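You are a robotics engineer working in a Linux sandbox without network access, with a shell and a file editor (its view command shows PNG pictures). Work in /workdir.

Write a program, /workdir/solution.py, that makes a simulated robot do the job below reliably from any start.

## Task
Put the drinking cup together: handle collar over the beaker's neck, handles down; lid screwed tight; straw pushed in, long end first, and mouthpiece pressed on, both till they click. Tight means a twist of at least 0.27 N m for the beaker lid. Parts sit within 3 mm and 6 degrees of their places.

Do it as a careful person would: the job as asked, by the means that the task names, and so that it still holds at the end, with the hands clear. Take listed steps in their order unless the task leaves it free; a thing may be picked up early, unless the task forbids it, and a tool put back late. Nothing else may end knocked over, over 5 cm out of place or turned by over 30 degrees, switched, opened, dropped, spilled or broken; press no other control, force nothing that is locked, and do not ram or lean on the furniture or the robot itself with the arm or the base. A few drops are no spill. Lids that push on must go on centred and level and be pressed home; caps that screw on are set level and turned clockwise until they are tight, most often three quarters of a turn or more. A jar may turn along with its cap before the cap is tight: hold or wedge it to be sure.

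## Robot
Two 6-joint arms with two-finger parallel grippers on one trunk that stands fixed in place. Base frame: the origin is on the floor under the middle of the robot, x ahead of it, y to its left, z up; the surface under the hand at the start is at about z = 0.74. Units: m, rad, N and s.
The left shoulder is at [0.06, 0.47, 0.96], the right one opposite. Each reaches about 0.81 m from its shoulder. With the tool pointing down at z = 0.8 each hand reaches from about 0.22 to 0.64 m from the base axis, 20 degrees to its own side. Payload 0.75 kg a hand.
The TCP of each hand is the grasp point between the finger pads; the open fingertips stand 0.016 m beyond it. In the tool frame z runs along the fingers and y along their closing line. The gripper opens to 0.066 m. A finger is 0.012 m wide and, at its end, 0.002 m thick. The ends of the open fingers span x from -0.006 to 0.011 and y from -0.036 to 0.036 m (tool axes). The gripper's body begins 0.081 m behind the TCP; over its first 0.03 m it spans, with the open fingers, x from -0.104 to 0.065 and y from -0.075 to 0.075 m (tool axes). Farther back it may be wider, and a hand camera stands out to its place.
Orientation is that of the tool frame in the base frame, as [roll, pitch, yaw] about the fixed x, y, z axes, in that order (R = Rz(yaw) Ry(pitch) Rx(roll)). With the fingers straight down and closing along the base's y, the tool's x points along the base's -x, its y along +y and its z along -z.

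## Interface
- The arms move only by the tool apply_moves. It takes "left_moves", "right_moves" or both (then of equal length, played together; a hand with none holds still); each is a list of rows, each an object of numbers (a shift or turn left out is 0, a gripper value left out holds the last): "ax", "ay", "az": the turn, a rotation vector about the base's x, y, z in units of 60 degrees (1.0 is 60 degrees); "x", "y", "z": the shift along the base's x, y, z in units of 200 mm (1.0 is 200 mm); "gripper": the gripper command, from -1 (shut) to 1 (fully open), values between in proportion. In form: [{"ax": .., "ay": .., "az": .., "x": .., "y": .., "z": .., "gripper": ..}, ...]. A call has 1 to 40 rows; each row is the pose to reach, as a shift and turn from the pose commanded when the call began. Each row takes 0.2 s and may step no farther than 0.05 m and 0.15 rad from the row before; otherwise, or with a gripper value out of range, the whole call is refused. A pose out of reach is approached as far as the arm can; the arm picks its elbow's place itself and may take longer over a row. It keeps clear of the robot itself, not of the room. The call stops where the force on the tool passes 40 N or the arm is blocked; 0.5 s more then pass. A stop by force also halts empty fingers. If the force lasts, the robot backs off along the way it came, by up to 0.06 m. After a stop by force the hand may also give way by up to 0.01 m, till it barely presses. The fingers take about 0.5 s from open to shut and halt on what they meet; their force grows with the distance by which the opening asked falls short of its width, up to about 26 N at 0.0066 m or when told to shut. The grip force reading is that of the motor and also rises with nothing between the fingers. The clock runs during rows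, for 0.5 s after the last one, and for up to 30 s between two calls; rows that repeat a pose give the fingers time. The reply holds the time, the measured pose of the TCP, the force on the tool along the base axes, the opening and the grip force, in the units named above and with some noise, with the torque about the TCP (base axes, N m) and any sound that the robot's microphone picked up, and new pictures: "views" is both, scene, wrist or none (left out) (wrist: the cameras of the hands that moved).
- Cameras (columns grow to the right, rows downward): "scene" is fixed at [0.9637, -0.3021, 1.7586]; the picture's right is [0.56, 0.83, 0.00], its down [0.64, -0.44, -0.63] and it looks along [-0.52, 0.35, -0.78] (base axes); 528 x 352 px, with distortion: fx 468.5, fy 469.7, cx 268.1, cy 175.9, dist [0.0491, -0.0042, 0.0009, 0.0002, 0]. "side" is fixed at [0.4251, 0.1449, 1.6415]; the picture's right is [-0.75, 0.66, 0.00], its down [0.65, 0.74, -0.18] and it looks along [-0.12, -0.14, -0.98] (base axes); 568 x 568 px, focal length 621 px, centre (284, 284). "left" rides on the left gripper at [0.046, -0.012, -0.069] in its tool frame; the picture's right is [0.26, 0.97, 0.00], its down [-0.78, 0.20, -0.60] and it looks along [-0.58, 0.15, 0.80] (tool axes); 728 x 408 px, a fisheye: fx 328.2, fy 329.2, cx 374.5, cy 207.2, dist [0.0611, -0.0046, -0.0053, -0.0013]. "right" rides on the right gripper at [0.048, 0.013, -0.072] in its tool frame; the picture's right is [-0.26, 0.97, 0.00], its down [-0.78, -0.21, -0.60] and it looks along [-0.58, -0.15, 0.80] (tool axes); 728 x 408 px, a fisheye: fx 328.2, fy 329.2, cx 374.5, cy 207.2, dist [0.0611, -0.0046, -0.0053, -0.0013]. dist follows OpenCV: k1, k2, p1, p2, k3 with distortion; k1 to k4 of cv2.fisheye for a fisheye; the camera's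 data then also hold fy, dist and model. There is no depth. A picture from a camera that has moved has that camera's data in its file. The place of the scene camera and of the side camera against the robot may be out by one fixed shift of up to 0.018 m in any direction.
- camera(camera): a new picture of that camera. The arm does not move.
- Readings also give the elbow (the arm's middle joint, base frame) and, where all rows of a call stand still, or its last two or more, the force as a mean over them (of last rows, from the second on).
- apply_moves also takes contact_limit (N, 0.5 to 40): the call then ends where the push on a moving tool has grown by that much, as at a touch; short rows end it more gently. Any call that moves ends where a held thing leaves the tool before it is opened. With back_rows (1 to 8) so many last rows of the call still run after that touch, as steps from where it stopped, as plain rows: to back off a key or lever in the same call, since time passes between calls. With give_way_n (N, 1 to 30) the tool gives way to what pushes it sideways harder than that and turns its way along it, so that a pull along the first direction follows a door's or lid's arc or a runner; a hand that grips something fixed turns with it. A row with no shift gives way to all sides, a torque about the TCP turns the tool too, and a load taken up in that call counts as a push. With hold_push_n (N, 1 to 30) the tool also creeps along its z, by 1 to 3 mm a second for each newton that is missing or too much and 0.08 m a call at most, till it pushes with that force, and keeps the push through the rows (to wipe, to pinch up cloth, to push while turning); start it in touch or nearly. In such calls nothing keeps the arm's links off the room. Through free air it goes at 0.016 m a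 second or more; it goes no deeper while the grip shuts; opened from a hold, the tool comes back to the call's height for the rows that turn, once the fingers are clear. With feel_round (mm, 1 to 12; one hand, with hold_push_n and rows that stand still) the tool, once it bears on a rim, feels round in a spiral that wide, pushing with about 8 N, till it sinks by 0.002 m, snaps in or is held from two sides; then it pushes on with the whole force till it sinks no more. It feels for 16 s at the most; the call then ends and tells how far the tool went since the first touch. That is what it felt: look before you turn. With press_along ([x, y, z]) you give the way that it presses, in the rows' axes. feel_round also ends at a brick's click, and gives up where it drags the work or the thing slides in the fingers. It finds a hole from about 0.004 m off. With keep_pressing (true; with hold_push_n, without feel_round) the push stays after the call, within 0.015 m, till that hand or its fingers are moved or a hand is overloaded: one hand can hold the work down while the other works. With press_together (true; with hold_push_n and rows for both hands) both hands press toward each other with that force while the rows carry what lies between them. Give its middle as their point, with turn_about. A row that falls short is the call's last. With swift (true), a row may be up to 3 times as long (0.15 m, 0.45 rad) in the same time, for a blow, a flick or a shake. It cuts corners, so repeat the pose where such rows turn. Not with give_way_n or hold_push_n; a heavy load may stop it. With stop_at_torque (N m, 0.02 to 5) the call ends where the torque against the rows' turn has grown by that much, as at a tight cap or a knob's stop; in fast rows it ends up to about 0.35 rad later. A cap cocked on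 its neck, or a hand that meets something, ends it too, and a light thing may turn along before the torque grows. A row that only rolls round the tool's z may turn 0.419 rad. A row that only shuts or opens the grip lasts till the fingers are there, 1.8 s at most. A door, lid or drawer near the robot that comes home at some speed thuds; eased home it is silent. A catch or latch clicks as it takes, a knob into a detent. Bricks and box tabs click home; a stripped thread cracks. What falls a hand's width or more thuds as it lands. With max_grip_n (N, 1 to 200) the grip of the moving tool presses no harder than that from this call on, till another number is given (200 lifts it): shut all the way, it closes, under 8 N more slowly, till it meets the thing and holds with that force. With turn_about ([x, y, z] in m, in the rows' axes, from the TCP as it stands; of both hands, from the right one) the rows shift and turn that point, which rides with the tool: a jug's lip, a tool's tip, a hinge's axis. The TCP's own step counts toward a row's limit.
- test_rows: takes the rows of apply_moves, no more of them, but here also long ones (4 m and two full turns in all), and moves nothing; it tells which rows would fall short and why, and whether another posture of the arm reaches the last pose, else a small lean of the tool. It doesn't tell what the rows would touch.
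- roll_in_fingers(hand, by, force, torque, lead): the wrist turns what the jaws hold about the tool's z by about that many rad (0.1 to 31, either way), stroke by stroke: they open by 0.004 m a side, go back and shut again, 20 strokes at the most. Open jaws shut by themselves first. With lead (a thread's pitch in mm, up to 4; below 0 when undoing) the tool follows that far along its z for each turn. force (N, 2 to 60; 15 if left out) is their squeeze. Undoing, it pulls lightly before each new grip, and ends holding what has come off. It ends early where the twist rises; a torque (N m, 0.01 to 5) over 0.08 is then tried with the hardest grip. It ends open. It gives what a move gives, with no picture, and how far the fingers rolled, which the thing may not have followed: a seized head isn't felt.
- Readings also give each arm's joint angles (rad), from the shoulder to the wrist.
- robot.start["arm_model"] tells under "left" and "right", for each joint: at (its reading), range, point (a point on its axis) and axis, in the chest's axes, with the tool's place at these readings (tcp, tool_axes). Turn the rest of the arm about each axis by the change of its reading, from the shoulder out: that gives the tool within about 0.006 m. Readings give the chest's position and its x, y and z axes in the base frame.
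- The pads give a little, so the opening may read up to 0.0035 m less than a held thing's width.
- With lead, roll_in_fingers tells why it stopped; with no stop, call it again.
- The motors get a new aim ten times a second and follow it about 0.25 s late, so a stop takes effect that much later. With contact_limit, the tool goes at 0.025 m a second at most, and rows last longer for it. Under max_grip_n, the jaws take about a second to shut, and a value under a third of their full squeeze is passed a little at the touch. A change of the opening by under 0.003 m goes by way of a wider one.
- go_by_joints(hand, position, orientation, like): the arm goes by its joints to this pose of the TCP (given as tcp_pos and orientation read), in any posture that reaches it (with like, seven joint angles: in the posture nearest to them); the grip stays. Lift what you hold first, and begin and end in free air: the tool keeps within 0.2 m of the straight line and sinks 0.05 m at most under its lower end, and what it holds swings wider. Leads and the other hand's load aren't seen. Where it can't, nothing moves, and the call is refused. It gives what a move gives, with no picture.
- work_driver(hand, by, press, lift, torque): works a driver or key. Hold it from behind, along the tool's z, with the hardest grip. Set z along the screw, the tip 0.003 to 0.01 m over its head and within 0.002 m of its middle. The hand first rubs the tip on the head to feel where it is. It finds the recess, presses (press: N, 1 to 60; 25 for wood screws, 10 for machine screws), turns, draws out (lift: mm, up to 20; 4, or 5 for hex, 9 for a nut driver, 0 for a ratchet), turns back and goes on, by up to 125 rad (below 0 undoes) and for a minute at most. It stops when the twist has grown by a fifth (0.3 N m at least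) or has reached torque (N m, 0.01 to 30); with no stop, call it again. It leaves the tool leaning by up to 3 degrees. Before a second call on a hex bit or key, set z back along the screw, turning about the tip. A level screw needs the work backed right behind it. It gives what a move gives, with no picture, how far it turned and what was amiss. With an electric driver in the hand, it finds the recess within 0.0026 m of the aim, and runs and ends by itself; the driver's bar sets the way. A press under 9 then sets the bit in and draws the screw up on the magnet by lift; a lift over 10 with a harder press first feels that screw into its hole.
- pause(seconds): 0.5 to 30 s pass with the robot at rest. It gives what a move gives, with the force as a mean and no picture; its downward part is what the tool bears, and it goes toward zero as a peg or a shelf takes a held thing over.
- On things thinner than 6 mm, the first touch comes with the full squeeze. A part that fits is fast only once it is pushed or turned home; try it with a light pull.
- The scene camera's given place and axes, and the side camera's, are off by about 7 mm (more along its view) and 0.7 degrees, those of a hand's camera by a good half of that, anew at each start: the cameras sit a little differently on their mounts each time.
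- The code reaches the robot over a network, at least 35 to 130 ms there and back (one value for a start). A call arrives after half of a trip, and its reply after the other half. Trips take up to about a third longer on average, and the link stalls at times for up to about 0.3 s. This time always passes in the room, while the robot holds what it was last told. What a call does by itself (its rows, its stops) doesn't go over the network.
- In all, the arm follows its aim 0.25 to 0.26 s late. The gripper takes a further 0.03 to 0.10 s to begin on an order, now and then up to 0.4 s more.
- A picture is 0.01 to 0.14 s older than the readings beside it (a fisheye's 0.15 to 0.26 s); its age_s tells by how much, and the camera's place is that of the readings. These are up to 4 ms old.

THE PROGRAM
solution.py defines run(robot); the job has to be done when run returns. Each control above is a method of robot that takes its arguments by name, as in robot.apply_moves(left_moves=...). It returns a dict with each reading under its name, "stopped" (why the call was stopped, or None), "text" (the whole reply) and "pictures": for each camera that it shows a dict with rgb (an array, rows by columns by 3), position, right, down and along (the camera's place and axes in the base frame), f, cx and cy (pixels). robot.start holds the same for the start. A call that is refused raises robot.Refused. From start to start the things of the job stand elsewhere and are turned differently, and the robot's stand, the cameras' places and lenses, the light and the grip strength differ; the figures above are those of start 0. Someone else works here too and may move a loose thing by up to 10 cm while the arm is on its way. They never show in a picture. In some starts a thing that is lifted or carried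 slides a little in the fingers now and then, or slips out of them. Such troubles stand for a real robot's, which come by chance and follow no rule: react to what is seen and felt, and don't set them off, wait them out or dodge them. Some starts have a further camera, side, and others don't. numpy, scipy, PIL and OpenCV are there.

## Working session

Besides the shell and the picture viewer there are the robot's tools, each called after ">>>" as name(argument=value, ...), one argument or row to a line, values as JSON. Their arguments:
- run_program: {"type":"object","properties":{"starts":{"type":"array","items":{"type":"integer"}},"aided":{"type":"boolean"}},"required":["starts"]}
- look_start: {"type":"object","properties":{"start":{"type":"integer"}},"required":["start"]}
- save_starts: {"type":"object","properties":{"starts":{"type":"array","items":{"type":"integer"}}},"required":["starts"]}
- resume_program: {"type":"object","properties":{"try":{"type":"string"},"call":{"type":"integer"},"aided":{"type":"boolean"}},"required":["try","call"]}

Start 0 reads:
time: 0.0
left_tcp_pos: [0.3197, 0.1501, 1.0534]
left_orientation: [3.131, -0.009, 3.138]
left_contact_force: [-1.0, -0.5, 0.0]
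left_wrist_torque: [0.06, 0.0, 0.02]
left_finger_gap: 0.0661
left_grip_force: 0.1
left_joint angles: [0.888, 0.188, 0.0, 1.349, 0.0, 1.618, 0.883]
left_elbow: [0.1314, 0.3814, 1.2418]
right_tcp_pos: [0.3313, -0.1206, 1.0179]
right_orientation: [-3.128, -0.007, -3.14]
right_contact_force: [1.1, 0.3, 0.2]
right_wrist_torque: [0.0, -0.03, -0.01]
right_finger_gap: 0.066
right_grip_force: 0.1
right_joint angles: [0.911, 0.3, 0.0, 1.307, -0.002, 1.548, 0.908]
right_elbow: [0.1475, -0.3554, 1.2276]
chest position: [-0.0002, -0.0001, 0.9602]
chest axes: [[1.0, 0.0, 0.0], [0.0, 1.0, 0.0], [0.0, 0.0, 1.0]]
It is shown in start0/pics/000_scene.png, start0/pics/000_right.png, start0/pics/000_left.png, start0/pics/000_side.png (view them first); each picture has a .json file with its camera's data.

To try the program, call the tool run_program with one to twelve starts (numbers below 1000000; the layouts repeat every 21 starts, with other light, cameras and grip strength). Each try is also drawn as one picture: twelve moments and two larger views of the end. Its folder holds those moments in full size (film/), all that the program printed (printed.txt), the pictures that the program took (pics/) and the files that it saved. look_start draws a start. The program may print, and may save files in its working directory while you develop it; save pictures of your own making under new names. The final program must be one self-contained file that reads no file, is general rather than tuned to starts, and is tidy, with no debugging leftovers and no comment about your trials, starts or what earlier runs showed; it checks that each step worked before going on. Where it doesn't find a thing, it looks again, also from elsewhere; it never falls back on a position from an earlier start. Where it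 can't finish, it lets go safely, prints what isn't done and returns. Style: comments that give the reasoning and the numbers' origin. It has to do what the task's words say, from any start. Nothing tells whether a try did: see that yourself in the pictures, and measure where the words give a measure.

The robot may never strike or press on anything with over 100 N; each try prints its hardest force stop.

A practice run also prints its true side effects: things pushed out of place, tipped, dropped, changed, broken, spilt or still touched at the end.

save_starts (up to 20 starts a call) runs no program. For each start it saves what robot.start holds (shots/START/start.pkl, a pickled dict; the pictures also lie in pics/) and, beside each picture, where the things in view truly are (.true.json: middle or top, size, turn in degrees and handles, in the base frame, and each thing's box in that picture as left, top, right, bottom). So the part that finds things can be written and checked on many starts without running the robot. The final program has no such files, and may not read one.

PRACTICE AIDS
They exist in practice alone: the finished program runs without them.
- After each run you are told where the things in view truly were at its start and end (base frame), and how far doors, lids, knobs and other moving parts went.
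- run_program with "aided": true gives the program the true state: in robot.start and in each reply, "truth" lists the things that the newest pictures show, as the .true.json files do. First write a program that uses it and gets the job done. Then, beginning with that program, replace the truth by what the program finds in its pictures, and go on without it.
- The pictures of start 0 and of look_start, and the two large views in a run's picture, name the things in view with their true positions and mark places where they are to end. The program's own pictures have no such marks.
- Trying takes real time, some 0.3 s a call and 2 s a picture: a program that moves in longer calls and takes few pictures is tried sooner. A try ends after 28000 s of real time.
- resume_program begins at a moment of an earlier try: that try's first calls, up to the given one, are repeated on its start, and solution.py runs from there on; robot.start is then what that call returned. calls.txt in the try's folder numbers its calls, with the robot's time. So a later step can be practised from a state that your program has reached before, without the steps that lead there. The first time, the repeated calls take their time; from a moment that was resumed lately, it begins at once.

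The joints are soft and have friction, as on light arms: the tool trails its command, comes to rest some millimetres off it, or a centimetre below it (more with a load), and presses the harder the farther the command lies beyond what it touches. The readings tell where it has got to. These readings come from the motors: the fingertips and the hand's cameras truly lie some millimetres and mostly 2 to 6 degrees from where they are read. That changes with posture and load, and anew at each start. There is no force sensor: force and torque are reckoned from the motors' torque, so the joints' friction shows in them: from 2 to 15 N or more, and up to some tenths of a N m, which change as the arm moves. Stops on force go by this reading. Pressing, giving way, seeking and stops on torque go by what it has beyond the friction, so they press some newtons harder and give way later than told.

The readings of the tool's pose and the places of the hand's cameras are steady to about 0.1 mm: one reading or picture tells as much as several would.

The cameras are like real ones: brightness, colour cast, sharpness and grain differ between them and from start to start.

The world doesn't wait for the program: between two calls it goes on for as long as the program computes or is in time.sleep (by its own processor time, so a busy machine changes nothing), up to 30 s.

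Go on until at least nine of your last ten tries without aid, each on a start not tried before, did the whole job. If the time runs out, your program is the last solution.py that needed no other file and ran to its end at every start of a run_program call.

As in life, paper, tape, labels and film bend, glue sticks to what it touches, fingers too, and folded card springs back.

```bash
cd /workdir; ls -laR . | head -50; cat start0/pics/*.json; nproc; free -g; python3 -V; pip list 2>/dev/null
```

```text
.:
total 16
drwxr-xr-x  4 agent agent 4096 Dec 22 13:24 .
drwxr-xr-x 22 root  root  4096 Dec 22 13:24 ..
drwxr-xr-x  2 agent agent 4096 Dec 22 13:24 pics
drwxr-xr-x  3 agent agent 4096 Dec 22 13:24 start0

./pics:
total 8
drwxr-xr-x 2 agent agent 4096 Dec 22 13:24 .
drwxr-xr-x 4 agent agent 4096 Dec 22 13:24 ..

./start0:
total 12
drwxr-xr-x 3 agent agent 4096 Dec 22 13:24 .
drwxr-xr-x 4 agent agent 4096 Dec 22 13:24 ..
drwxr-xr-x 2 agent agent 4096 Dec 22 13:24 pics

./start0/pics:
total 1380
drwxr-xr-x 2 agent agent   4096 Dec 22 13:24 .
drwxr-xr-x 3 agent agent   4096 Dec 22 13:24 ..
-rw-r--r-- 1 agent agent    274 Jan  1  1970 000_left.json
-rw-r--r-- 1 agent agent 370794 Jan  1  1970 000_left.png
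-rw-r--r-- 1 agent agent    278 Jan  1  1970 000_right.json
-rw-r--r-- 1 agent agent 365542 Jan  1  1970 000_right.png
-rw-r--r-- 1 agent agent    276 Jan  1  1970 000_scene.json
-rw-r--r-- 1 agent agent 251156 Jan  1  1970 000_scene.png
-rw-r--r-- 1 agent agent    197 Jan  1  1970 000_side.json
-rw-r--r-- 1 agent agent 391859 Jan  1  1970 000_side.png
{"position": [0.2755, 0.1373, 1.1233], "right": [-0.2525, 0.9675, 0.0109], "down": [0.7804, 0.197, 0.5934], "along": [0.572, 0.1584, -0.8048], "f": 328.2, "cx": 374.5, "cy": 207.2, "fy": 329.2, "dist": [0.0611, -0.0046, -0.0053, -0.0013], "model": "fisheye", "age_s": 0.224}{"position": [0.2841, -0.1078, 1.0908], "right": [0.2529, 0.9674, -0.0155], "down": [0.7794, -0.1942, 0.5957], "along": [0.5732, -0.1628, -0.803], "f": 328.2, "cx": 374.5, "cy": 207.2, "fy": 329.2, "dist": [0.0611, -0.0046, -0.0053, -0.0013], "model": "fisheye", "age_s": 0.191}{"position": [0.9637, -0.3021, 1.7586], "right": [0.5642, 0.8256, 0.0], "down": [0.6419, -0.4387, -0.6289], "along": [-0.5193, 0.3548, -0.7775], "f": 468.5, "cx": 268.1, "cy": 175.9, "fy": 469.7, "dist": [0.0491, -0.0042, 0.0009, 0.0002, 0], "model": "radial", "age_s": 0.025}{"position": [0.4251, 0.1449, 1.6415], "right": [-0.7506, 0.6608, 0.0], "down": [0.6499, 0.7381, -0.1812], "along": [-0.1197, -0.136, -0.9834], "f": 621.1, "cx": 284.0, "cy": 284.0, "age_s": 0.032}2
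               total        used        free      shared  buff/cache   available
Mem:               3           0           3           0           0           3
Swap:              0           0           0
Python 3.13.15
```

View /workdir/start0/pics/000_scene.png

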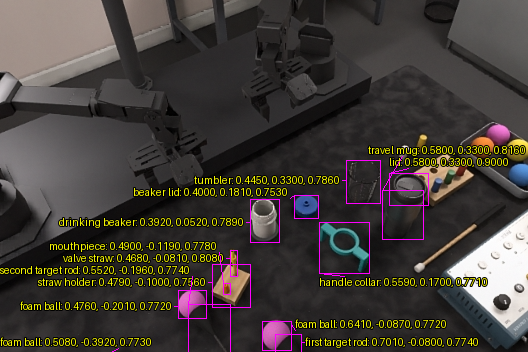

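View /workdir/start0/pics/000_right.png

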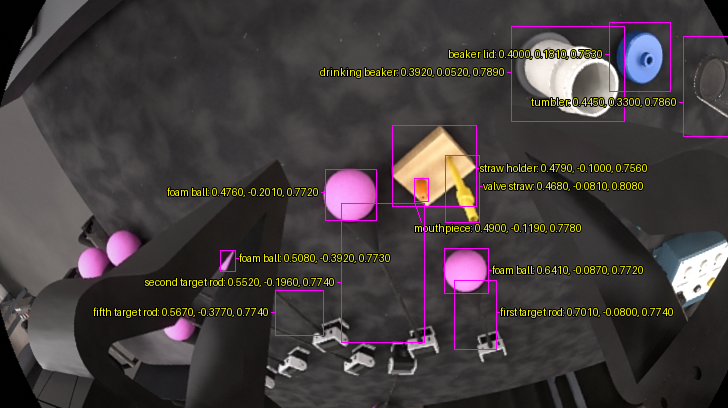

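View /workdir/start0/pics/000_left.png

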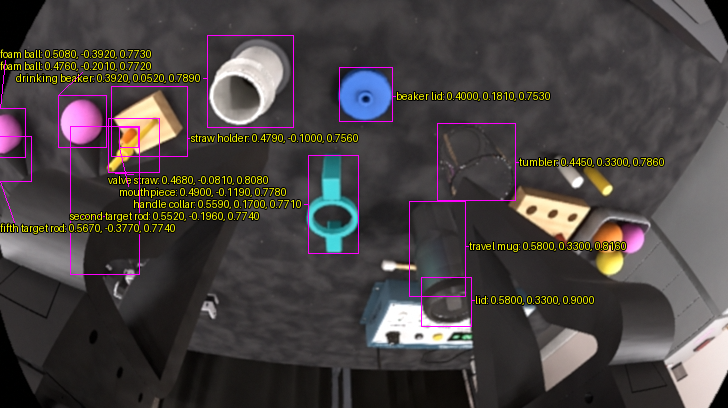

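View /workdir/start0/pics/000_side.png

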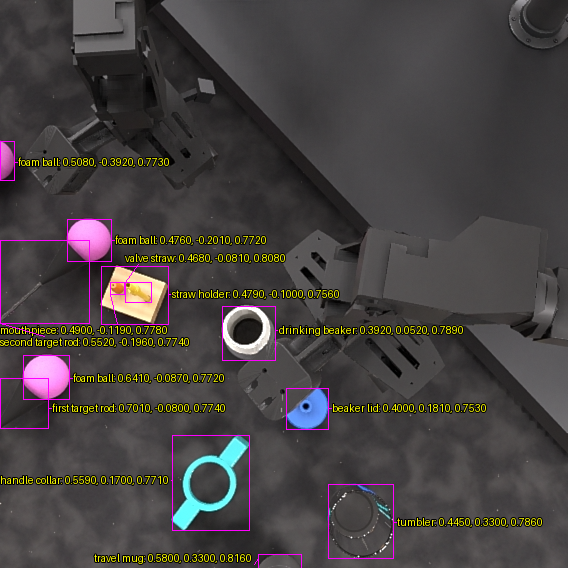

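>>> save_starts(
  starts=[0,1,2,3,4,5,6,7,8,9,10,11,12,13,14,15,16,17,18,19],
)

```text
shots/0: start.pkl, pics/000_scene.true.json, pics/000_right.true.json, pics/000_left.true.json, pics/000_side.true.json
shots/1: start.pkl, pics/000_scene.true.json, pics/000_right.true.json, pics/000_left.true.json, pics/000_side.true.json
shots/2: start.pkl, pics/000_scene.true.json, pics/000_right.true.json, pics/000_left.true.json, pics/000_side.true.json
shots/3: start.pkl, pics/000_scene.true.json, pics/000_right.true.json, pics/000_left.true.json, pics/000_side.true.json
shots/4: start.pkl, pics/000_scene.true.json, pics/000_right.true.json, pics/000_left.true.json, pics/000_side.true.json
shots/5: start.pkl, pics/000_scene.true.json, pics/000_right.true.json, pics/000_left.true.json, pics/000_side.true.json
shots/6: start.pkl, pics/000_scene.true.json, pics/000_right.true.json, pics/000_left.true.json, pics/000_side.true.json
shots/7: start.pkl, pics/000_scene.true.json, pics/000_right.true.json, pics/000_left.true.json, pics/000_side.true.json
shots/8: start.pkl, pics/000_scene.true.json, pics/000_right.true.json, pics/000_left.true.json, pics/000_side.true.json
shots/9: start.pkl, pics/000_scene.true.json, pics/000_right.true.json, pics/000_left.true.json, pics/000_side.true.json
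shots/10: start.pkl, pics/000_scene.true.json, pics/000_right.true.json, pics/000_left.true.json, pics/000_side.true.json
shots/11: start.pkl, pics/000_scene.true.json, pics/000_right.true.json, pics/000_left.true.json, pics/000_side.true.json
shots/12: start.pkl, pics/000_scene.true.json, pics/000_right.true.json, pics/000_left.true.json, pics/000_side.true.json
shots/13: start.pkl, pics/000_scene.true.json, pics/000_right.true.json, pics/000_left.true.json, pics/000_side.true.json
shots/14: start.pkl, pics/000_scene.true.json, pics/000_right.true.json, pics/000_left.true.json, pics/000_side.true.json
shots/15: start.pkl, pics/000_scene.true.json, pics/000_right.true.json, pics/000_left.true.json, pics/000_side.true.json
shots/16: start.pkl, pics/000_scene.true.json, pics/000_right.true.json, pics/000_left.true.json, pics/000_side.true.json
shots/17: start.pkl, pics/000_scene.true.json, pics/000_right.true.json, pics/000_left.true.json, pics/000_side.true.json
shots/18: start.pkl, pics/000_scene.true.json, pics/000_right.true.json, pics/000_left.true.json, pics/000_side.true.json
shots/19: start.pkl, pics/000_scene.true.json, pics/000_right.true.json, pics/000_left.true.json, pics/000_side.true.json
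```

>>> save_starts(
  starts=[20,21,22,23,24,25,26,27,28,29,30,31,32,33,34,35,36,37,38,39],
)

```text
shots/20: start.pkl, pics/000_scene.true.json, pics/000_right.true.json, pics/000_left.true.json, pics/000_side.true.json
shots/21: start.pkl, pics/000_scene.true.json, pics/000_right.true.json, pics/000_left.true.json, pics/000_side.true.json
shots/22: start.pkl, pics/000_scene.true.json, pics/000_right.true.json, pics/000_left.true.json, pics/000_side.true.json
shots/23: start.pkl, pics/000_scene.true.json, pics/000_right.true.json, pics/000_left.true.json, pics/000_side.true.json
shots/24: start.pkl, pics/000_scene.true.json, pics/000_right.true.json, pics/000_left.true.json, pics/000_side.true.json
shots/25: start.pkl, pics/000_scene.true.json, pics/000_right.true.json, pics/000_left.true.json, pics/000_side.true.json
shots/26: start.pkl, pics/000_scene.true.json, pics/000_right.true.json, pics/000_left.true.json, pics/000_side.true.json
shots/27: start.pkl, pics/000_scene.true.json, pics/000_right.true.json, pics/000_left.true.json, pics/000_side.true.json
shots/28: start.pkl, pics/000_scene.true.json, pics/000_right.true.json, pics/000_left.true.json, pics/000_side.true.json
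shots/29: start.pkl, pics/000_scene.true.json, pics/000_right.true.json, pics/000_left.true.json, pics/000_side.true.json
shots/30: start.pkl, pics/000_scene.true.json, pics/000_right.true.json, pics/000_left.true.json, pics/000_side.true.json
shots/31: start.pkl, pics/000_scene.true.json, pics/000_right.true.json, pics/000_left.true.json, pics/000_side.true.json
shots/32: start.pkl, pics/000_scene.true.json, pics/000_right.true.json, pics/000_left.true.json, pics/000_side.true.json
shots/33: start.pkl, pics/000_scene.true.json, pics/000_right.true.json, pics/000_left.true.json, pics/000_side.true.json
shots/34: start.pkl, pics/000_scene.true.json, pics/000_right.true.json, pics/000_left.true.json, pics/000_side.true.json
shots/35: start.pkl, pics/000_scene.true.json, pics/000_right.true.json, pics/000_left.true.json, pics/000_side.true.json
shots/36: start.pkl, pics/000_scene.true.json, pics/000_right.true.json, pics/000_left.true.json, pics/000_side.true.json
shots/37: start.pkl, pics/000_scene.true.json, pics/000_right.true.json, pics/000_left.true.json, pics/000_side.true.json
shots/38: start.pkl, pics/000_scene.true.json, pics/000_right.true.json, pics/000_left.true.json, pics/000_side.true.json
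shots/39: start.pkl, pics/000_scene.true.json, pics/000_right.true.json, pics/000_left.true.json, pics/000_side.true.json
```

```bash
cd /workdir; mkdir -p dev; cat > dev/lst.py <<'E'
import json,glob,pickle,numpy as np
np.set_printoptions(precision=4,suppress=True,linewidth=200)
N=['drinking beaker','handle collar','beaker lid','valve straw','mouthpiece','straw holder']
T={}
for s in range(24):
    d={}
    for f in glob.glob(f'shots/{s}/pics/*.true.json'):
        for t in json.load(open(f))['things']: d[t['name']]=t
    T[s]=d
for n in N:
    print(n)
    for s in T:
        t=T[s].get(n)
        print(s, t and (t['centre'],t['size'],t['yaw'],t['tilt'],t['foot_top_z']))
for s in T: print(s,len(glob.glob(f'shots/{s}/pics/*.png')),[k for k in T[s] if k not in N])
d=pickle.load(open('shots/0/start.pkl','rb'))
for k,v in d.items():
    if k!='pictures': print(k,v)
print({k:v for k,v in d['pictures']['left'].items() if k!='rgb'})
E
python3 dev/lst.py
```

```text
drinking beaker
0 ([0.392, 0.052, 0.789], [0.074, 0.074, 0.098], -74.0, 0, [0.74, 0.838])
1 ([0.394, -0.024, 0.789], [0.074, 0.074, 0.098], 155.0, 0, [0.74, 0.838])
2 ([0.395, 0.142, 0.789], [0.074, 0.074, 0.098], 115.0, 0, [0.74, 0.838])
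3 ([0.391, 0.117, 0.789], [0.074, 0.074, 0.098], -51.0, 0, [0.74, 0.838])
4 ([0.424, 0.068, 0.789], [0.074, 0.074, 0.098], 36.0, 0, [0.74, 0.838])
5 ([0.352, -0.076, 0.789], [0.074, 0.074, 0.098], 76.0, 0, [0.74, 0.838])
6 ([0.392, 0.047, 0.789], [0.074, 0.074, 0.098], -107.0, 0, [0.74, 0.838])
7 ([0.428, 0.056, 0.789], [0.074, 0.074, 0.098], 4.0, 0, [0.74, 0.838])
8 ([0.456, 0.035, 0.789], [0.074, 0.074, 0.098], 170.0, 0, [0.74, 0.838])
9 ([0.263, -0.046, 0.789], [0.074, 0.074, 0.098], -77.0, 0, [0.74, 0.838])
10 ([0.354, 0.009, 0.789], [0.074, 0.074, 0.098], 71.0, 0, [0.74, 0.838])
11 ([0.48, 0.063, 0.789], [0.074, 0.074, 0.098], 146.0, 0, [0.74, 0.838])
12 ([0.394, 0.027, 0.789], [0.074, 0.074, 0.098], -105.0, 0, [0.74, 0.838])
13 ([0.352, -0.084, 0.789], [0.074, 0.074, 0.098], -4.0, 0, [0.74, 0.838])
14 ([0.421, 0.036, 0.789], [0.074, 0.074, 0.098], 91.0, 0, [0.74, 0.838])
15 ([0.353, 0.016, 0.789], [0.074, 0.074, 0.098], -173.0, 0, [0.74, 0.838])
16 ([0.383, -0.029, 0.789], [0.074, 0.074, 0.098], -179.0, 0, [0.74, 0.838])
17 ([0.377, 0.111, 0.789], [0.074, 0.074, 0.098], 65.0, 0, [0.74, 0.838])
18 ([0.445, -0.032, 0.789], [0.074, 0.074, 0.098], -96.0, 0, [0.74, 0.838])
19 ([0.36, -0.006, 0.789], [0.074, 0.074, 0.098], -98.0, 0, [0.74, 0.838])
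20 ([0.45, 0.019, 0.789], [0.074, 0.074, 0.098], -36.0, 0, [0.74, 0.838])
21 ([0.392, 0.052, 0.789], [0.074, 0.074, 0.098], -74.0, 0, [0.74, 0.838])
22 ([0.394, -0.024, 0.789], [0.074, 0.074, 0.098], 155.0, 0, [0.74, 0.838])
23 ([0.395, 0.142, 0.789], [0.074, 0.074, 0.098], 115.0, 0, [0.74, 0.838])
handle collar
0 ([0.559, 0.17, 0.771], [0.132, 0.068, 0.062], -169.0, 0, [0.74, 0.802])
1 ([0.527, 0.006, 0.771], [0.132, 0.068, 0.062], 115.0, 0, [0.74, 0.802])
2 ([0.672, 0.159, 0.771], [0.132, 0.068, 0.062], 153.0, 0, [0.74, 0.802])
3 ([0.623, 0.131, 0.771], [0.132, 0.068, 0.062], 121.0, 0, [0.74, 0.802])
4 ([0.579, 0.093, 0.771], [0.132, 0.068, 0.062], -94.0, 0, [0.74, 0.802])
5 ([0.6, 0.026, 0.771], [0.132, 0.068, 0.062], -148.0, 0, [0.74, 0.802])
6 ([0.679, 0.132, 0.771], [0.132, 0.068, 0.062], -56.0, 0, [0.74, 0.802])
7 ([0.587, 0.193, 0.771], [0.132, 0.068, 0.062], -38.0, 0, [0.74, 0.802])
8 ([0.567, 0.1, 0.771], [0.132, 0.068, 0.062], -78.0, 0, [0.74, 0.802])
9 ([0.681, 0.181, 0.771], [0.132, 0.068, 0.062], 153.0, 0, [0.74, 0.802])
10 ([0.531, 0.133, 0.771], [0.132, 0.068, 0.062], -160.0, 0, [0.74, 0.802])
11 ([0.658, 0.107, 0.771], [0.132, 0.068, 0.062], 158.0, 0, [0.74, 0.802])
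12 ([0.568, 0.071, 0.771], [0.132, 0.068, 0.062], 25.0, 0, [0.74, 0.802])
13 ([0.581, 0.191, 0.771], [0.132, 0.068, 0.062], -9.0, 0, [0.74, 0.802])
14 ([0.586, 0.086, 0.771], [0.132, 0.068, 0.062], -66.0, 0, [0.74, 0.802])
15 ([0.604, 0.085, 0.771], [0.132, 0.068, 0.062], 19.0, 0, [0.74, 0.802])
16 ([0.603, 0.1, 0.771], [0.132, 0.068, 0.062], 128.0, 0, [0.74, 0.802])
17 ([0.637, 0.175, 0.771], [0.132, 0.068, 0.062], 125.0, 0, [0.74, 0.802])
18 ([0.612, 0.072, 0.771], [0.132, 0.068, 0.062], 114.0, 0, [0.74, 0.802])
19 ([0.508, 0.073, 0.771], [0.132, 0.068, 0.062], -150.0, 0, [0.74, 0.802])
20 ([0.631, 0.106, 0.771], [0.132, 0.068, 0.062], 99.0, 0, [0.74, 0.802])
21 ([0.559, 0.17, 0.771], [0.132, 0.068, 0.062], -169.0, 0, [0.74, 0.802])
22 ([0.527, 0.006, 0.771], [0.132, 0.068, 0.062], 115.0, 0, [0.74, 0.802])
23 ([0.672, 0.159, 0.771], [0.132, 0.068, 0.062], 153.0, 0, [0.74, 0.802])
beaker lid
0 ([0.4, 0.181, 0.753], [0.06, 0.062, 0.026], -23.0, 0, [0.74, 0.766])
1 ([0.385, 0.087, 0.753], [0.06, 0.062, 0.026], 100.0, 0, [0.74, 0.766])
2 ([0.516, 0.18, 0.753], [0.06, 0.062, 0.026], 102.0, 0, [0.74, 0.766])
3 ([0.494, 0.182, 0.753], [0.06, 0.062, 0.026], 92.0, 0, [0.74, 0.766])
4 ([0.388, 0.232, 0.753], [0.06, 0.062, 0.026], 62.0, 0, [0.74, 0.766])
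5 ([0.429, 0.132, 0.753], [0.06, 0.062, 0.026], -67.0, 0, [0.74, 0.766])
6 ([0.496, 0.123, 0.753], [0.06, 0.062, 0.026], 170.0, 0, [0.74, 0.766])
7 ([0.445, 0.17, 0.753], [0.06, 0.062, 0.026], 11.0, 0, [0.74, 0.766])
8 ([0.466, 0.152, 0.753], [0.06, 0.062, 0.026], -14.0, 0, [0.74, 0.766])
9 ([0.461, 0.227, 0.753], [0.06, 0.062, 0.026], 79.0, 0, [0.74, 0.766])
10 ([0.397, 0.2, 0.753], [0.06, 0.062, 0.026], -163.0, 0, [0.74, 0.766])
11 ([0.38, 0.217, 0.753], [0.06, 0.062, 0.026], 140.0, 0, [0.74, 0.766])
12 ([0.414, 0.181, 0.753], [0.06, 0.062, 0.026], -31.0, 0, [0.74, 0.766])
13 ([0.456, 0.213, 0.753], [0.06, 0.062, 0.026], 20.0, 0, [0.74, 0.766])
14 ([0.448, 0.169, 0.753], [0.06, 0.062, 0.026], -169.0, 0, [0.74, 0.766])
15 ([0.448, 0.173, 0.753], [0.06, 0.062, 0.026], -8.0, 0, [0.74, 0.766])
16 ([0.461, 0.102, 0.753], [0.06, 0.062, 0.026], 13.0, 0, [0.74, 0.766])
17 ([0.452, 0.232, 0.753], [0.06, 0.062, 0.026], 15.0, 0, [0.74, 0.766])
18 ([0.381, 0.104, 0.753], [0.06, 0.062, 0.026], 34.0, 0, [0.74, 0.766])
19 ([0.452, 0.187, 0.753], [0.06, 0.062, 0.026], -77.0, 0, [0.74, 0.766])
20 ([0.493, 0.206, 0.753], [0.06, 0.062, 0.026], -103.0, 0, [0.74, 0.766])
21 ([0.4, 0.181, 0.753], [0.06, 0.062, 0.026], -23.0, 0, [0.74, 0.766])
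22 ([0.385, 0.087, 0.753], [0.06, 0.062, 0.026], 100.0, 0, [0.74, 0.766])
23 ([0.516, 0.18, 0.753], [0.06, 0.062, 0.026], 101.0, 0, [0.74, 0.766])
valve straw
0 ([0.468, -0.081, 0.808], [0.013, 0.013, 0.132], -61.0, 0, [0.742, 0.874])
1 ([0.375, -0.126, 0.808], [0.013, 0.013, 0.132], -110.0, 0, [0.742, 0.874])
2 ([0.429, 0.038, 0.808], [0.013, 0.013, 0.132], -59.0, 0, [0.742, 0.874])
3 ([0.347, 0.006, 0.808], [0.013, 0.013, 0.132], -76.0, 0, [0.742, 0.874])
4 ([0.48, -0.082, 0.808], [0.013, 0.013, 0.132], -91.0, 0, [0.742, 0.874])
5 ([0.484, -0.127, 0.808], [0.013, 0.013, 0.132], -83.0, 0, [0.742, 0.874])
6 ([0.329, -0.037, 0.808], [0.013, 0.013, 0.132], -102.0, 0, [0.742, 0.874])
7 ([0.308, 0.017, 0.808], [0.013, 0.013, 0.132], -69.0, 0, [0.742, 0.874])
8 ([0.415, -0.067, 0.808], [0.013, 0.013, 0.132], -103.0, 0, [0.742, 0.874])
9 ([0.278, 0.11, 0.808], [0.013, 0.013, 0.132], -50.0, 0, [0.742, 0.874])
10 ([0.381, -0.095, 0.808], [0.013, 0.013, 0.132], -79.0, 0, [0.742, 0.874])
11 ([0.319, -0.054, 0.808], [0.013, 0.013, 0.132], -71.0, 0, [0.742, 0.874])
12 ([0.496, -0.07, 0.808], [0.013, 0.013, 0.132], -94.0, 0, [0.742, 0.874])
13 ([0.474, 0.054, 0.808], [0.013, 0.013, 0.132], -53.0, 0, [0.742, 0.874])
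14 ([0.358, -0.087, 0.808], [0.013, 0.013, 0.132], -117.0, 0, [0.742, 0.874])
15 ([0.469, -0.068, 0.808], [0.013, 0.013, 0.132], -81.0, 0, [0.742, 0.874])
16 ([0.499, -0.054, 0.808], [0.013, 0.013, 0.132], -99.0, 0, [0.742, 0.874])
17 ([0.32, 0.001, 0.808], [0.013, 0.013, 0.132], -117.0, 0, [0.742, 0.874])
18 ([0.472, -0.113, 0.808], [0.013, 0.013, 0.132], -76.0, 0, [0.742, 0.874])
19 ([0.336, -0.096, 0.808], [0.013, 0.013, 0.132], -65.0, 0, [0.742, 0.874])
20 ([0.322, -0.037, 0.808], [0.013, 0.013, 0.132], -123.0, 0, [0.742, 0.874])
21 ([0.468, -0.081, 0.808], [0.013, 0.013, 0.132], -61.0, 0, [0.742, 0.874])
22 ([0.375, -0.126, 0.808], [0.013, 0.013, 0.132], -110.0, 0, [0.742, 0.874])
23 ([0.429, 0.038, 0.808], [0.013, 0.013, 0.132], -59.0, 0, [0.742, 0.874])
mouthpiece
0 ([0.49, -0.119, 0.778], [0.015, 0.015, 0.029], -61.0, 0, [0.764, 0.793])
1 ([0.36, -0.168, 0.778], [0.015, 0.015, 0.029], -110.0, 0, [0.764, 0.793])
2 ([0.451, 0.0, 0.778], [0.015, 0.015, 0.029], -59.0, 0, [0.764, 0.793])
3 ([0.358, -0.036, 0.778], [0.015, 0.015, 0.029], -76.0, 0, [0.764, 0.793])
4 ([0.479, -0.126, 0.778], [0.015, 0.015, 0.029], -91.0, 0, [0.764, 0.793])
5 ([0.489, -0.171, 0.778], [0.015, 0.015, 0.029], -83.0, 0, [0.764, 0.793])
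6 ([0.32, -0.08, 0.778], [0.015, 0.015, 0.029], -102.0, 0, [0.764, 0.793])
7 ([0.324, -0.024, 0.778], [0.015, 0.015, 0.029], -69.0, 0, [0.764, 0.793])
8 ([0.405, -0.11, 0.778], [0.015, 0.015, 0.029], -103.0, 0, [0.764, 0.793])
9 ([0.306, 0.076, 0.778], [0.015, 0.015, 0.029], -50.0, 0, [0.764, 0.793])
10 ([0.389, -0.138, 0.778], [0.015, 0.015, 0.029], -79.0, 0, [0.764, 0.793])
11 ([0.333, -0.096, 0.778], [0.015, 0.015, 0.029], -71.0, 0, [0.764, 0.793])
12 ([0.493, -0.114, 0.778], [0.015, 0.015, 0.029], -94.0, 0, [0.764, 0.793])
13 ([0.501, 0.018, 0.778], [0.015, 0.015, 0.029], -53.0, 0, [0.764, 0.793])
14 ([0.338, -0.127, 0.778], [0.015, 0.015, 0.029], -117.0, 0, [0.764, 0.793])
15 ([0.476, -0.112, 0.778], [0.015, 0.015, 0.029], -81.0, 0, [0.764, 0.793])
16 ([0.492, -0.098, 0.778], [0.015, 0.015, 0.029], -99.0, 0, [0.764, 0.793])
17 ([0.3, -0.038, 0.778], [0.015, 0.015, 0.029], -117.0, 0, [0.764, 0.793])
18 ([0.482, -0.156, 0.778], [0.015, 0.015, 0.029], -76.0, 0, [0.764, 0.793])
19 ([0.355, -0.136, 0.778], [0.015, 0.015, 0.029], -65.0, 0, [0.764, 0.793])
20 ([0.298, -0.074, 0.778], [0.015, 0.015, 0.029], -123.0, 0, [0.764, 0.793])
21 ([0.489, -0.12, 0.778], [0.015, 0.015, 0.029], -61.0, 0, [0.764, 0.793])
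22 ([0.36, -0.168, 0.778], [0.015, 0.015, 0.029], -110.0, 0, [0.764, 0.793])
23 ([0.451, 0.0, 0.778], [0.015, 0.015, 0.029], -59.0, 0, [0.764, 0.793])
straw holder
0 ([0.479, -0.1, 0.756], [0.076, 0.06, 0.033], -61.0, 0, [0.74, 0.773])
1 ([0.367, -0.147, 0.756], [0.076, 0.06, 0.033], -110.0, 0, [0.74, 0.773])
2 ([0.44, 0.019, 0.756], [0.076, 0.06, 0.033], -59.0, 0, [0.74, 0.773])
3 ([0.353, -0.015, 0.756], [0.076, 0.06, 0.033], -76.0, 0, [0.74, 0.773])
4 ([0.48, -0.104, 0.756], [0.076, 0.06, 0.033], -91.0, 0, [0.74, 0.773])
5 ([0.487, -0.149, 0.756], [0.076, 0.06, 0.033], -83.0, 0, [0.74, 0.773])
6 ([0.324, -0.058, 0.756], [0.076, 0.06, 0.033], -102.0, 0, [0.74, 0.773])
7 ([0.316, -0.003, 0.756], [0.076, 0.06, 0.033], -69.0, 0, [0.74, 0.773])
8 ([0.41, -0.089, 0.756], [0.076, 0.06, 0.033], -103.0, 0, [0.74, 0.773])
9 ([0.292, 0.093, 0.756], [0.076, 0.06, 0.033], -50.0, 0, [0.74, 0.773])
10 ([0.385, -0.116, 0.756], [0.076, 0.06, 0.033], -79.0, 0, [0.74, 0.773])
11 ([0.326, -0.075, 0.756], [0.076, 0.06, 0.033], -71.0, 0, [0.74, 0.773])
12 ([0.494, -0.092, 0.756], [0.076, 0.06, 0.033], -94.0, 0, [0.74, 0.773])
13 ([0.488, 0.036, 0.756], [0.076, 0.06, 0.033], -53.0, 0, [0.74, 0.773])
14 ([0.348, -0.107, 0.756], [0.076, 0.06, 0.033], -117.0, 0, [0.74, 0.773])
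15 ([0.472, -0.09, 0.756], [0.076, 0.06, 0.033], -81.0, 0, [0.74, 0.773])
16 ([0.495, -0.076, 0.756], [0.076, 0.06, 0.033], -99.0, 0, [0.74, 0.773])
17 ([0.31, -0.019, 0.756], [0.076, 0.06, 0.033], -117.0, 0, [0.74, 0.773])
18 ([0.477, -0.135, 0.756], [0.076, 0.06, 0.033], -76.0, 0, [0.74, 0.773])
19 ([0.345, -0.116, 0.756], [0.076, 0.06, 0.033], -65.0, 0, [0.74, 0.773])
20 ([0.31, -0.056, 0.756], [0.076, 0.06, 0.033], -123.0, 0, [0.74, 0.773])
21 ([0.479, -0.1, 0.756], [0.076, 0.06, 0.033], -61.0, 0, [0.74, 0.773])
22 ([0.367, -0.147, 0.756], [0.076, 0.06, 0.033], -110.0, 0, [0.74, 0.773])
23 ([0.44, 0.019, 0.756], [0.076, 0.06, 0.033], -59.0, 0, [0.74, 0.773])
0 4 ['foam ball', 'second target rod', 'lid', 'tumbler', 'travel mug', 'fifth target rod', 'first target rod']
1 4 ['tumbler', 'foam ball', 'lid', 'second target rod', 'travel mug', 'wooden peg', 'first target rod']
2 4 ['lid', 'tumbler', 'foam ball', 'travel mug', 'second target rod', 'wooden peg']
3 4 ['lid', 'foam ball', 'tumbler', 'second target rod', 'travel mug', 'wooden peg', 'first target rod']
4 4 ['foam ball', 'second target rod', 'lid', 'tumbler', 'first target rod', 'travel mug', 'fifth target rod']
5 4 ['foam ball', 'second target rod', 'fifth target rod', 'tumbler', 'first target rod', 'lid', 'travel mug', 'fifth servo bracket']
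6 4 ['foam ball', 'lid', 'tumbler', 'second target rod', 'travel mug', 'wooden peg', 'first target rod', 'fifth target rod']
7 4 ['lid', 'tumbler', 'foam ball', 'travel mug', 'second target rod']
8 4 ['lid', 'foam ball', 'tumbler', 'travel mug', 'second target rod', 'wooden peg', 'fifth target rod']
9 4 ['foam ball', 'lid', 'second target rod', 'tumbler', 'travel mug', 'fifth target rod', 'first target rod', 'wooden peg']
10 4 ['foam ball', 'second target rod', 'lid', 'tumbler', 'travel mug', 'fifth target rod']
11 4 ['foam ball', 'second target rod', 'lid', 'tumbler', 'travel mug', 'first target rod']
12 4 ['foam ball', 'tumbler', 'lid', 'second target rod', 'travel mug', 'fifth target rod', 'wooden peg']
13 4 ['foam ball', 'second target rod', 'tumbler', 'lid', 'fifth target rod', 'travel mug']
14 4 ['lid', 'tumbler', 'travel mug', 'foam ball', 'wooden peg', 'second target rod', 'first target rod']
15 4 ['foam ball', 'tumbler', 'second target rod', 'lid']
16 4 ['foam ball', 'tumbler', 'second target rod', 'lid', 'travel mug', 'fifth target rod']
17 4 ['lid', 'tumbler', 'foam ball', 'travel mug', 'second target rod', 'wooden peg']
18 4 ['lid', 'tumbler', 'foam ball', 'travel mug', 'second target rod', 'wooden peg']
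19 4 ['foam ball', 'tumbler', 'lid', 'second target rod', 'travel mug']
20 4 ['foam ball', 'second target rod', 'tumbler', 'lid', 'first target rod', 'fifth target rod']
21 4 ['foam ball', 'lid', 'second target rod', 'tumbler', 'travel mug', 'fifth target rod']
22 4 ['tumbler', 'lid', 'travel mug', 'foam ball', 'wooden peg', 'second target rod']
23 4 ['foam ball', 'second target rod', 'lid', 'tumbler', 'travel mug', 'fifth target rod']
stopped None
text time: 0.0
left_tcp_pos: [0.3197, 0.1501, 1.0534]
left_orientation: [3.131, -0.009, 3.138]
left_contact_force: [-1.0, -0.5, 0.0]
left_wrist_torque: [0.06, 0.0, 0.02]
left_finger_gap: 0.0661
left_grip_force: 0.1
left_joint angles: [0.888, 0.188, 0.0, 1.349, 0.0, 1.618, 0.883]
left_elbow: [0.1314, 0.3814, 1.2418]
right_tcp_pos: [0.3313, -0.1206, 1.0179]
right_orientation: [-3.128, -0.007, -3.14]
right_contact_force: [1.1, 0.3, 0.2]
right_wrist_torque: [0.0, -0.03, -0.01]
right_finger_gap: 0.066
right_grip_force: 0.1
right_joint angles: [0.911, 0.3, 0.0, 1.307, -0.002, 1.548, 0.908]
right_elbow: [0.1475, -0.3554, 1.2276]
chest position: [-0.0002, -0.0001, 0.9602]
chest axes: [[1.0, 0.0, 0.0], [0.0, 1.0, 0.0], [0.0, 0.0, 1.0]]
time 0.0
left_tcp_pos [0.3197, 0.1501, 1.0534]
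left_orientation [3.131, -0.009, 3.138]
left_contact_force [-1.0, -0.5, 0.0]
left_wrist_torque [0.06, 0.0, 0.02]
left_finger_gap 0.0661
left_grip_force 0.1
left_joint angles [0.888, 0.188, 0.0, 1.349, 0.0, 1.618, 0.883]
left_elbow [0.1314, 0.3814, 1.2418]
right_tcp_pos [0.3313, -0.1206, 1.0179]
right_orientation [-3.128, -0.007, -3.14]
right_contact_force [1.1, 0.3, 0.2]
right_wrist_torque [0.0, -0.03, -0.01]
right_finger_gap 0.066
right_grip_force 0.1
right_joint angles [0.911, 0.3, 0.0, 1.307, -0.002, 1.548, 0.908]
right_elbow [0.1475, -0.3554, 1.2276]
chest position [-0.0002, -0.0001, 0.9602]
chest axes [[1.0, 0.0, 0.0], [0.0, 1.0, 0.0], [0.0, 0.0, 1.0]]
arm_model {'left': {'at': [0.88872, 0.18919, 0.0, 1.34949, 0.00017, 1.6174, 0.88401], 'range': [[-3.05433, 3.05433], [-1.81514, 1.22173], [0.0, 0.0], [0.03491, 3.10669], [-3.05433, 3.05433], [-1.8326, 2.19911], [-3.05433, 3.05433]], 'point': [[0.06, 0.47, -0.048], [0.06, 0.47, 0.0], [0.06, 0.47, 0.0], [0.1324, 0.3808, 0.2835], [0.2584, 0.2256, 0.2899], [0.3214, 0.148, 0.2931], [0.3205, 0.1492, 0.1884]], 'axis': [[0.0, 0.0, -1.0], [0.7763, 0.6303, 0.0], [0.0, 0.0, 0.0], [0.7763, 0.6303, 0.0], [-0.63, 0.7759, -0.0322], [0.7763, 0.6303, -0.0002], [0.0092, -0.0111, 0.9999]], 'slides': [False, False, False, False, False, False, False], 'tcp': [0.3197, 0.1502, 0.0934], 'tool_axes': [[-1.0, 0.004, 0.0085], [0.0041, 0.9999, 0.011], [-0.0084, 0.0111, -0.9999]]}, 'right': {'at': [0.91159, 0.30072, 0.0, 1.30778, -0.00192, 1.54863, 0.90827], 'range': [[-3.05433, 3.05433], [-1.81514, 1.22173], [0.0, 0.0], [0.03491, 3.10669], [-3.05433, 3.05433], [-1.8326, 2.19911], [-3.05433, 3.05433]], 'point': [[0.06, -0.47, -0.0481], [0.06, -0.47, 0.0], [0.06, -0.47, 0.0], [0.1493, -0.3548, 0.2689], [0.2717, -0.1968, 0.2614], [0.3329, -0.1178,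 0.2576], [0.332, -0.1192, 0.1529]], 'axis': [[0.0, 0.0, 1.0], [-0.7905, 0.6124, 0.0], [0.0, 0.0, 0.0], [-0.7905, 0.6124, 0.0], [0.612, 0.79, -0.0376], [-0.7906, 0.6124, -0.002], [-0.0079, -0.0134, -0.9999]], 'slides': [False, False, False, False, False, False, False], 'tcp': [0.3314, -0.1205, 0.0579], 'tool_axes': [[-1.0, -0.0026, 0.0071], [-0.0027, 0.9999, -0.0134], [-0.0071, -0.0134, -0.9999]]}}
{'position': array([0.2755, 0.1373, 1.1233]), 'right': array([-0.2525,  0.9675,  0.0109]), 'down': array([0.7804, 0.197 , 0.5934]), 'along': array([ 0.572 ,  0.1584, -0.8048]), 'f': 328.2, 'cx': 374.5, 'cy': 207.2, 'fy': 329.2, 'dist': array([ 0.0611, -0.0046, -0.0053, -0.0013]), 'model': 'fisheye', 'age_s': 0.224}
```

```bash
cd /workdir; cat > dev/mont.py <<'E'
import sys,cv2,numpy as np
def mont(ims,cols,scale=1.0,labels=None):
    ims=[cv2.imread(i) if isinstance(i,str) else i for i in ims]
    ims=[cv2.resize(i,None,fx=scale,fy=scale,interpolation=cv2.INTER_AREA if scale<1 else cv2.INTER_CUBIC) for i in ims]
    h=max(i.shape[0] for i in ims); w=max(i.shape[1] for i in ims)
    rows=(len(ims)+cols-1)//cols
    M=np.zeros((rows*h,cols*w,3),np.uint8)
    for k,i in enumerate(ims):
        r,c=divmod(k,cols); M[r*h:r*h+i.shape[0],c*w:c*w+i.shape[1]]=i
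        if labels: cv2.putText(M,str(labels[k]),(c*w+4,r*h+14),0,0.45,(0,255,255),1)
    return M
if __name__=='__main__':
    out,cols,sc=sys.argv[1],int(sys.argv[2]),float(sys.argv[3])
    fs=sys.argv[4:]
    cv2.imwrite(out,mont(fs,cols,sc,['/'.join(f.split('/')[-3::2]) for f in fs]))
E
python3 dev/mont.py /tmp/a.png 3 1 shots/{1,2,5,6,9,11,13,17,30}/pics/000_scene.png
python3 dev/mont.py /tmp/b.png 2 1 shots/{0,9,13}/pics/000_{right,left}.png
python3 - <<'E'
import pickle
for s in range(0,40,2):
    d=pickle.load(open(f'/workdir/shots/{s}/start.pkl','rb'))
    P=d['pictures']
    print(s,d['chest position'],d['left_tcp_pos'],d['right_tcp_pos'],[(k,P[k]['position'].round(2).tolist(),P[k]['f'],P[k]['rgb'].shape[:2]) for k in P if k in('scene','side')],P['left']['f'],P['right']['f'],P['left']['rgb'].shape)
E
```

```text
0 [-0.0002, -0.0001, 0.9602] [0.3197, 0.1501, 1.0534] [0.3313, -0.1206, 1.0179] [('scene', [0.96, -0.3, 1.76], 468.5, (352, 528)), ('side', [0.43, 0.14, 1.64], 621.1, (568, 568))] 328.2 328.2 (408, 728, 3)
2 [0.0001, -0.0001, 0.9601] [0.4081, 0.2778, 1.0209] [0.3517, -0.0296, 1.0034] [('scene', [0.72, -0.22, 1.55], 463.0, (352, 528)), ('side', [0.21, 0.15, 1.65], 637.6, (568, 568))] 328.2 328.2 (408, 728, 3)
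4 [-0.0, 0.0002, 0.9599] [0.314, 0.1637, 1.0871] [0.3432, -0.0751, 0.973] [('scene', [0.78, 0.48, 1.34], 468.5, (352, 528)), ('side', [0.48, -0.35, 1.9], 780.3, (568, 568))] 328.2 328.2 (408, 728, 3)
6 [0.0, -0.0002, 0.96] [0.3522, 0.2242, 1.0397] [0.3406, -0.0877, 0.9734] [('scene', [0.85, 0.23, 1.57], 338.6, (352, 528)), ('side', [0.03, -0.1, 2.0], 780.3, (568, 568))] 328.2 328.2 (408, 728, 3)
8 [-0.0, 0.0, 0.9601] [0.362, 0.2081, 1.0387] [0.3337, -0.1143, 1.0251] [('scene', [0.95, -0.09, 1.34], 422.6, (352, 528)), ('side', [0.32, 0.07, 1.63], 606.3, (568, 568))] 328.2 328.2 (408, 728, 3)
10 [-0.0001, 0.0001, 0.9601] [0.3084, 0.174, 1.0934] [0.333, -0.1153, 1.0306] [('scene', [0.8, 0.21, 1.48], 360.8, (352, 528)), ('side', [0.15, -0.07, 1.61], 636.8, (568, 568))] 328.2 328.2 (408, 728, 3)
12 [-0.0001, 0.0001, 0.9599] [0.3198, 0.1507, 1.0104] [0.3298, -0.1254, 1.015] [('scene', [0.94, 0.33, 1.8], 468.5, (352, 528)), ('side', [0.39, -0.19, 1.6], 641.6, (568, 568))] 328.2 328.2 (408, 728, 3)
14 [0.0, -0.0, 0.96] [0.3901, 0.1459, 0.9735] [0.2732, -0.0933, 1.0613] [('scene', [0.81, -0.18, 1.5], 404.5, (352, 528)), ('side', [0.69, 0.16, 1.97], 780.3, (568, 568))] 328.2 328.2 (408, 728, 3)
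16 [0.0, -0.0001, 0.96] [0.3274, 0.1332, 1.0414] [0.3179, -0.1537, 1.0167] [('scene', [1.28, -0.08, 1.55], 468.5, (352, 528)), ('side', [0.47, 0.08, 1.66], 622.7, (568, 568))] 328.2 328.2 (408, 728, 3)
18 [-0.0001, 0.0001, 0.9601] [0.3288, 0.1293, 1.0286] [0.3082, -0.1717, 1.0792] [('scene', [0.92, -0.06, 1.45], 372.8, (352, 528)), ('side', [0.25, -0.09, 1.64], 702.2, (568, 568))] 328.2 328.2 (408, 728, 3)
20 [-0.0001, 0.0, 0.9601] [0.2651, 0.1149, 1.0834] [0.3434, -0.08, 1.0227] [('scene', [0.8, 0.21, 1.57], 351.7, (352, 528)), ('side', [0.25, 0.15, 2.05], 780.3, (568, 568))] 328.2 328.2 (408, 728, 3)
22 [-0.0001, 0.0001, 0.96] [0.3322, 0.1176, 1.0002] [0.3202, -0.1484, 1.0431] [('scene', [0.77, -0.08, 1.49], 371.9, (352, 528)), ('side', [0.46, 0.06, 1.97], 780.3, (568, 568))] 328.2 328.2 (408, 728, 3)
24 [0.0001, 0.0001, 0.96] [0.3634, 0.2653, 1.0318] [0.3481, -0.0499, 0.9725] [('scene', [0.91, 0.08, 1.5], 356.4, (352, 528)), ('side', [0.52, 0.17, 2.04], 780.3, (568, 568))] 328.2 328.2 (408, 728, 3)
26 [-0.0, -0.0001, 0.96] [0.385, 0.1597, 0.9737] [0.3638, -0.2048, 1.0493] [('scene', [0.84, -0.17, 1.51], 351.5, (352, 528)), ('side', [0.28, -0.1, 1.66], 699.0, (568, 568))] 328.2 328.2 (408, 728, 3)
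28 [-0.0001, -0.0001, 0.9599] [0.3818, 0.299, 1.0608] [0.3385, -0.0975, 1.0374] [('scene', [1.0, 0.31, 1.3], 405.1, (352, 528)), ('side', [0.34, 0.17, 1.7], 610.3, (568, 568))] 328.2 328.2 (408, 728, 3)
30 [-0.0, -0.0001, 0.96] [0.3716, 0.2496, 1.0418] [0.34, -0.0927, 0.9736] [('scene', [1.3, 0.42, 1.65], 468.5, (352, 528)), ('side', [0.16, -0.03, 1.75], 481.9, (568, 568))] 328.2 328.2 (408, 728, 3)
32 [-0.0001, -0.0, 0.96] [0.2982, 0.1905, 1.0859] [0.3268, -0.1322, 1.0224] [('scene', [1.0, 0.05, 1.47], 351.0, (352, 528)), ('side', [0.54, 0.35, 1.67], 640.2, (568, 568))] 328.2 328.2 (408, 728, 3)
34 [0.0001, 0.0001, 0.9601] [0.3786, 0.1751, 0.9954] [0.3295, -0.1258, 1.0049] [('scene', [0.52, -0.53, 1.42], 468.5, (352, 528)), ('side', [0.63, 0.14, 1.67], 559.1, (568, 568))] 328.2 328.2 (408, 728, 3)
36 [0.0, 0.0001, 0.9599] [0.383, 0.2251, 1.0117] [0.3373, -0.1012, 1.0081] [('scene', [0.69, -0.37, 1.47], 468.5, (352, 528)), ('side', [0.24, 0.01, 1.66], 582.5, (568, 568))] 328.2 328.2 (408, 728, 3)
38 [0.0001, 0.0001, 0.9603] [0.3286, 0.2584, 1.0946] [0.3498, -0.0471, 1.017] [('scene', [1.01, -0.06, 1.4], 391.0, (352, 528)), ('side', [0.22, -0.01, 1.7], 545.2, (568, 568))] 328.2 328.2 (408, 728, 3)
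```

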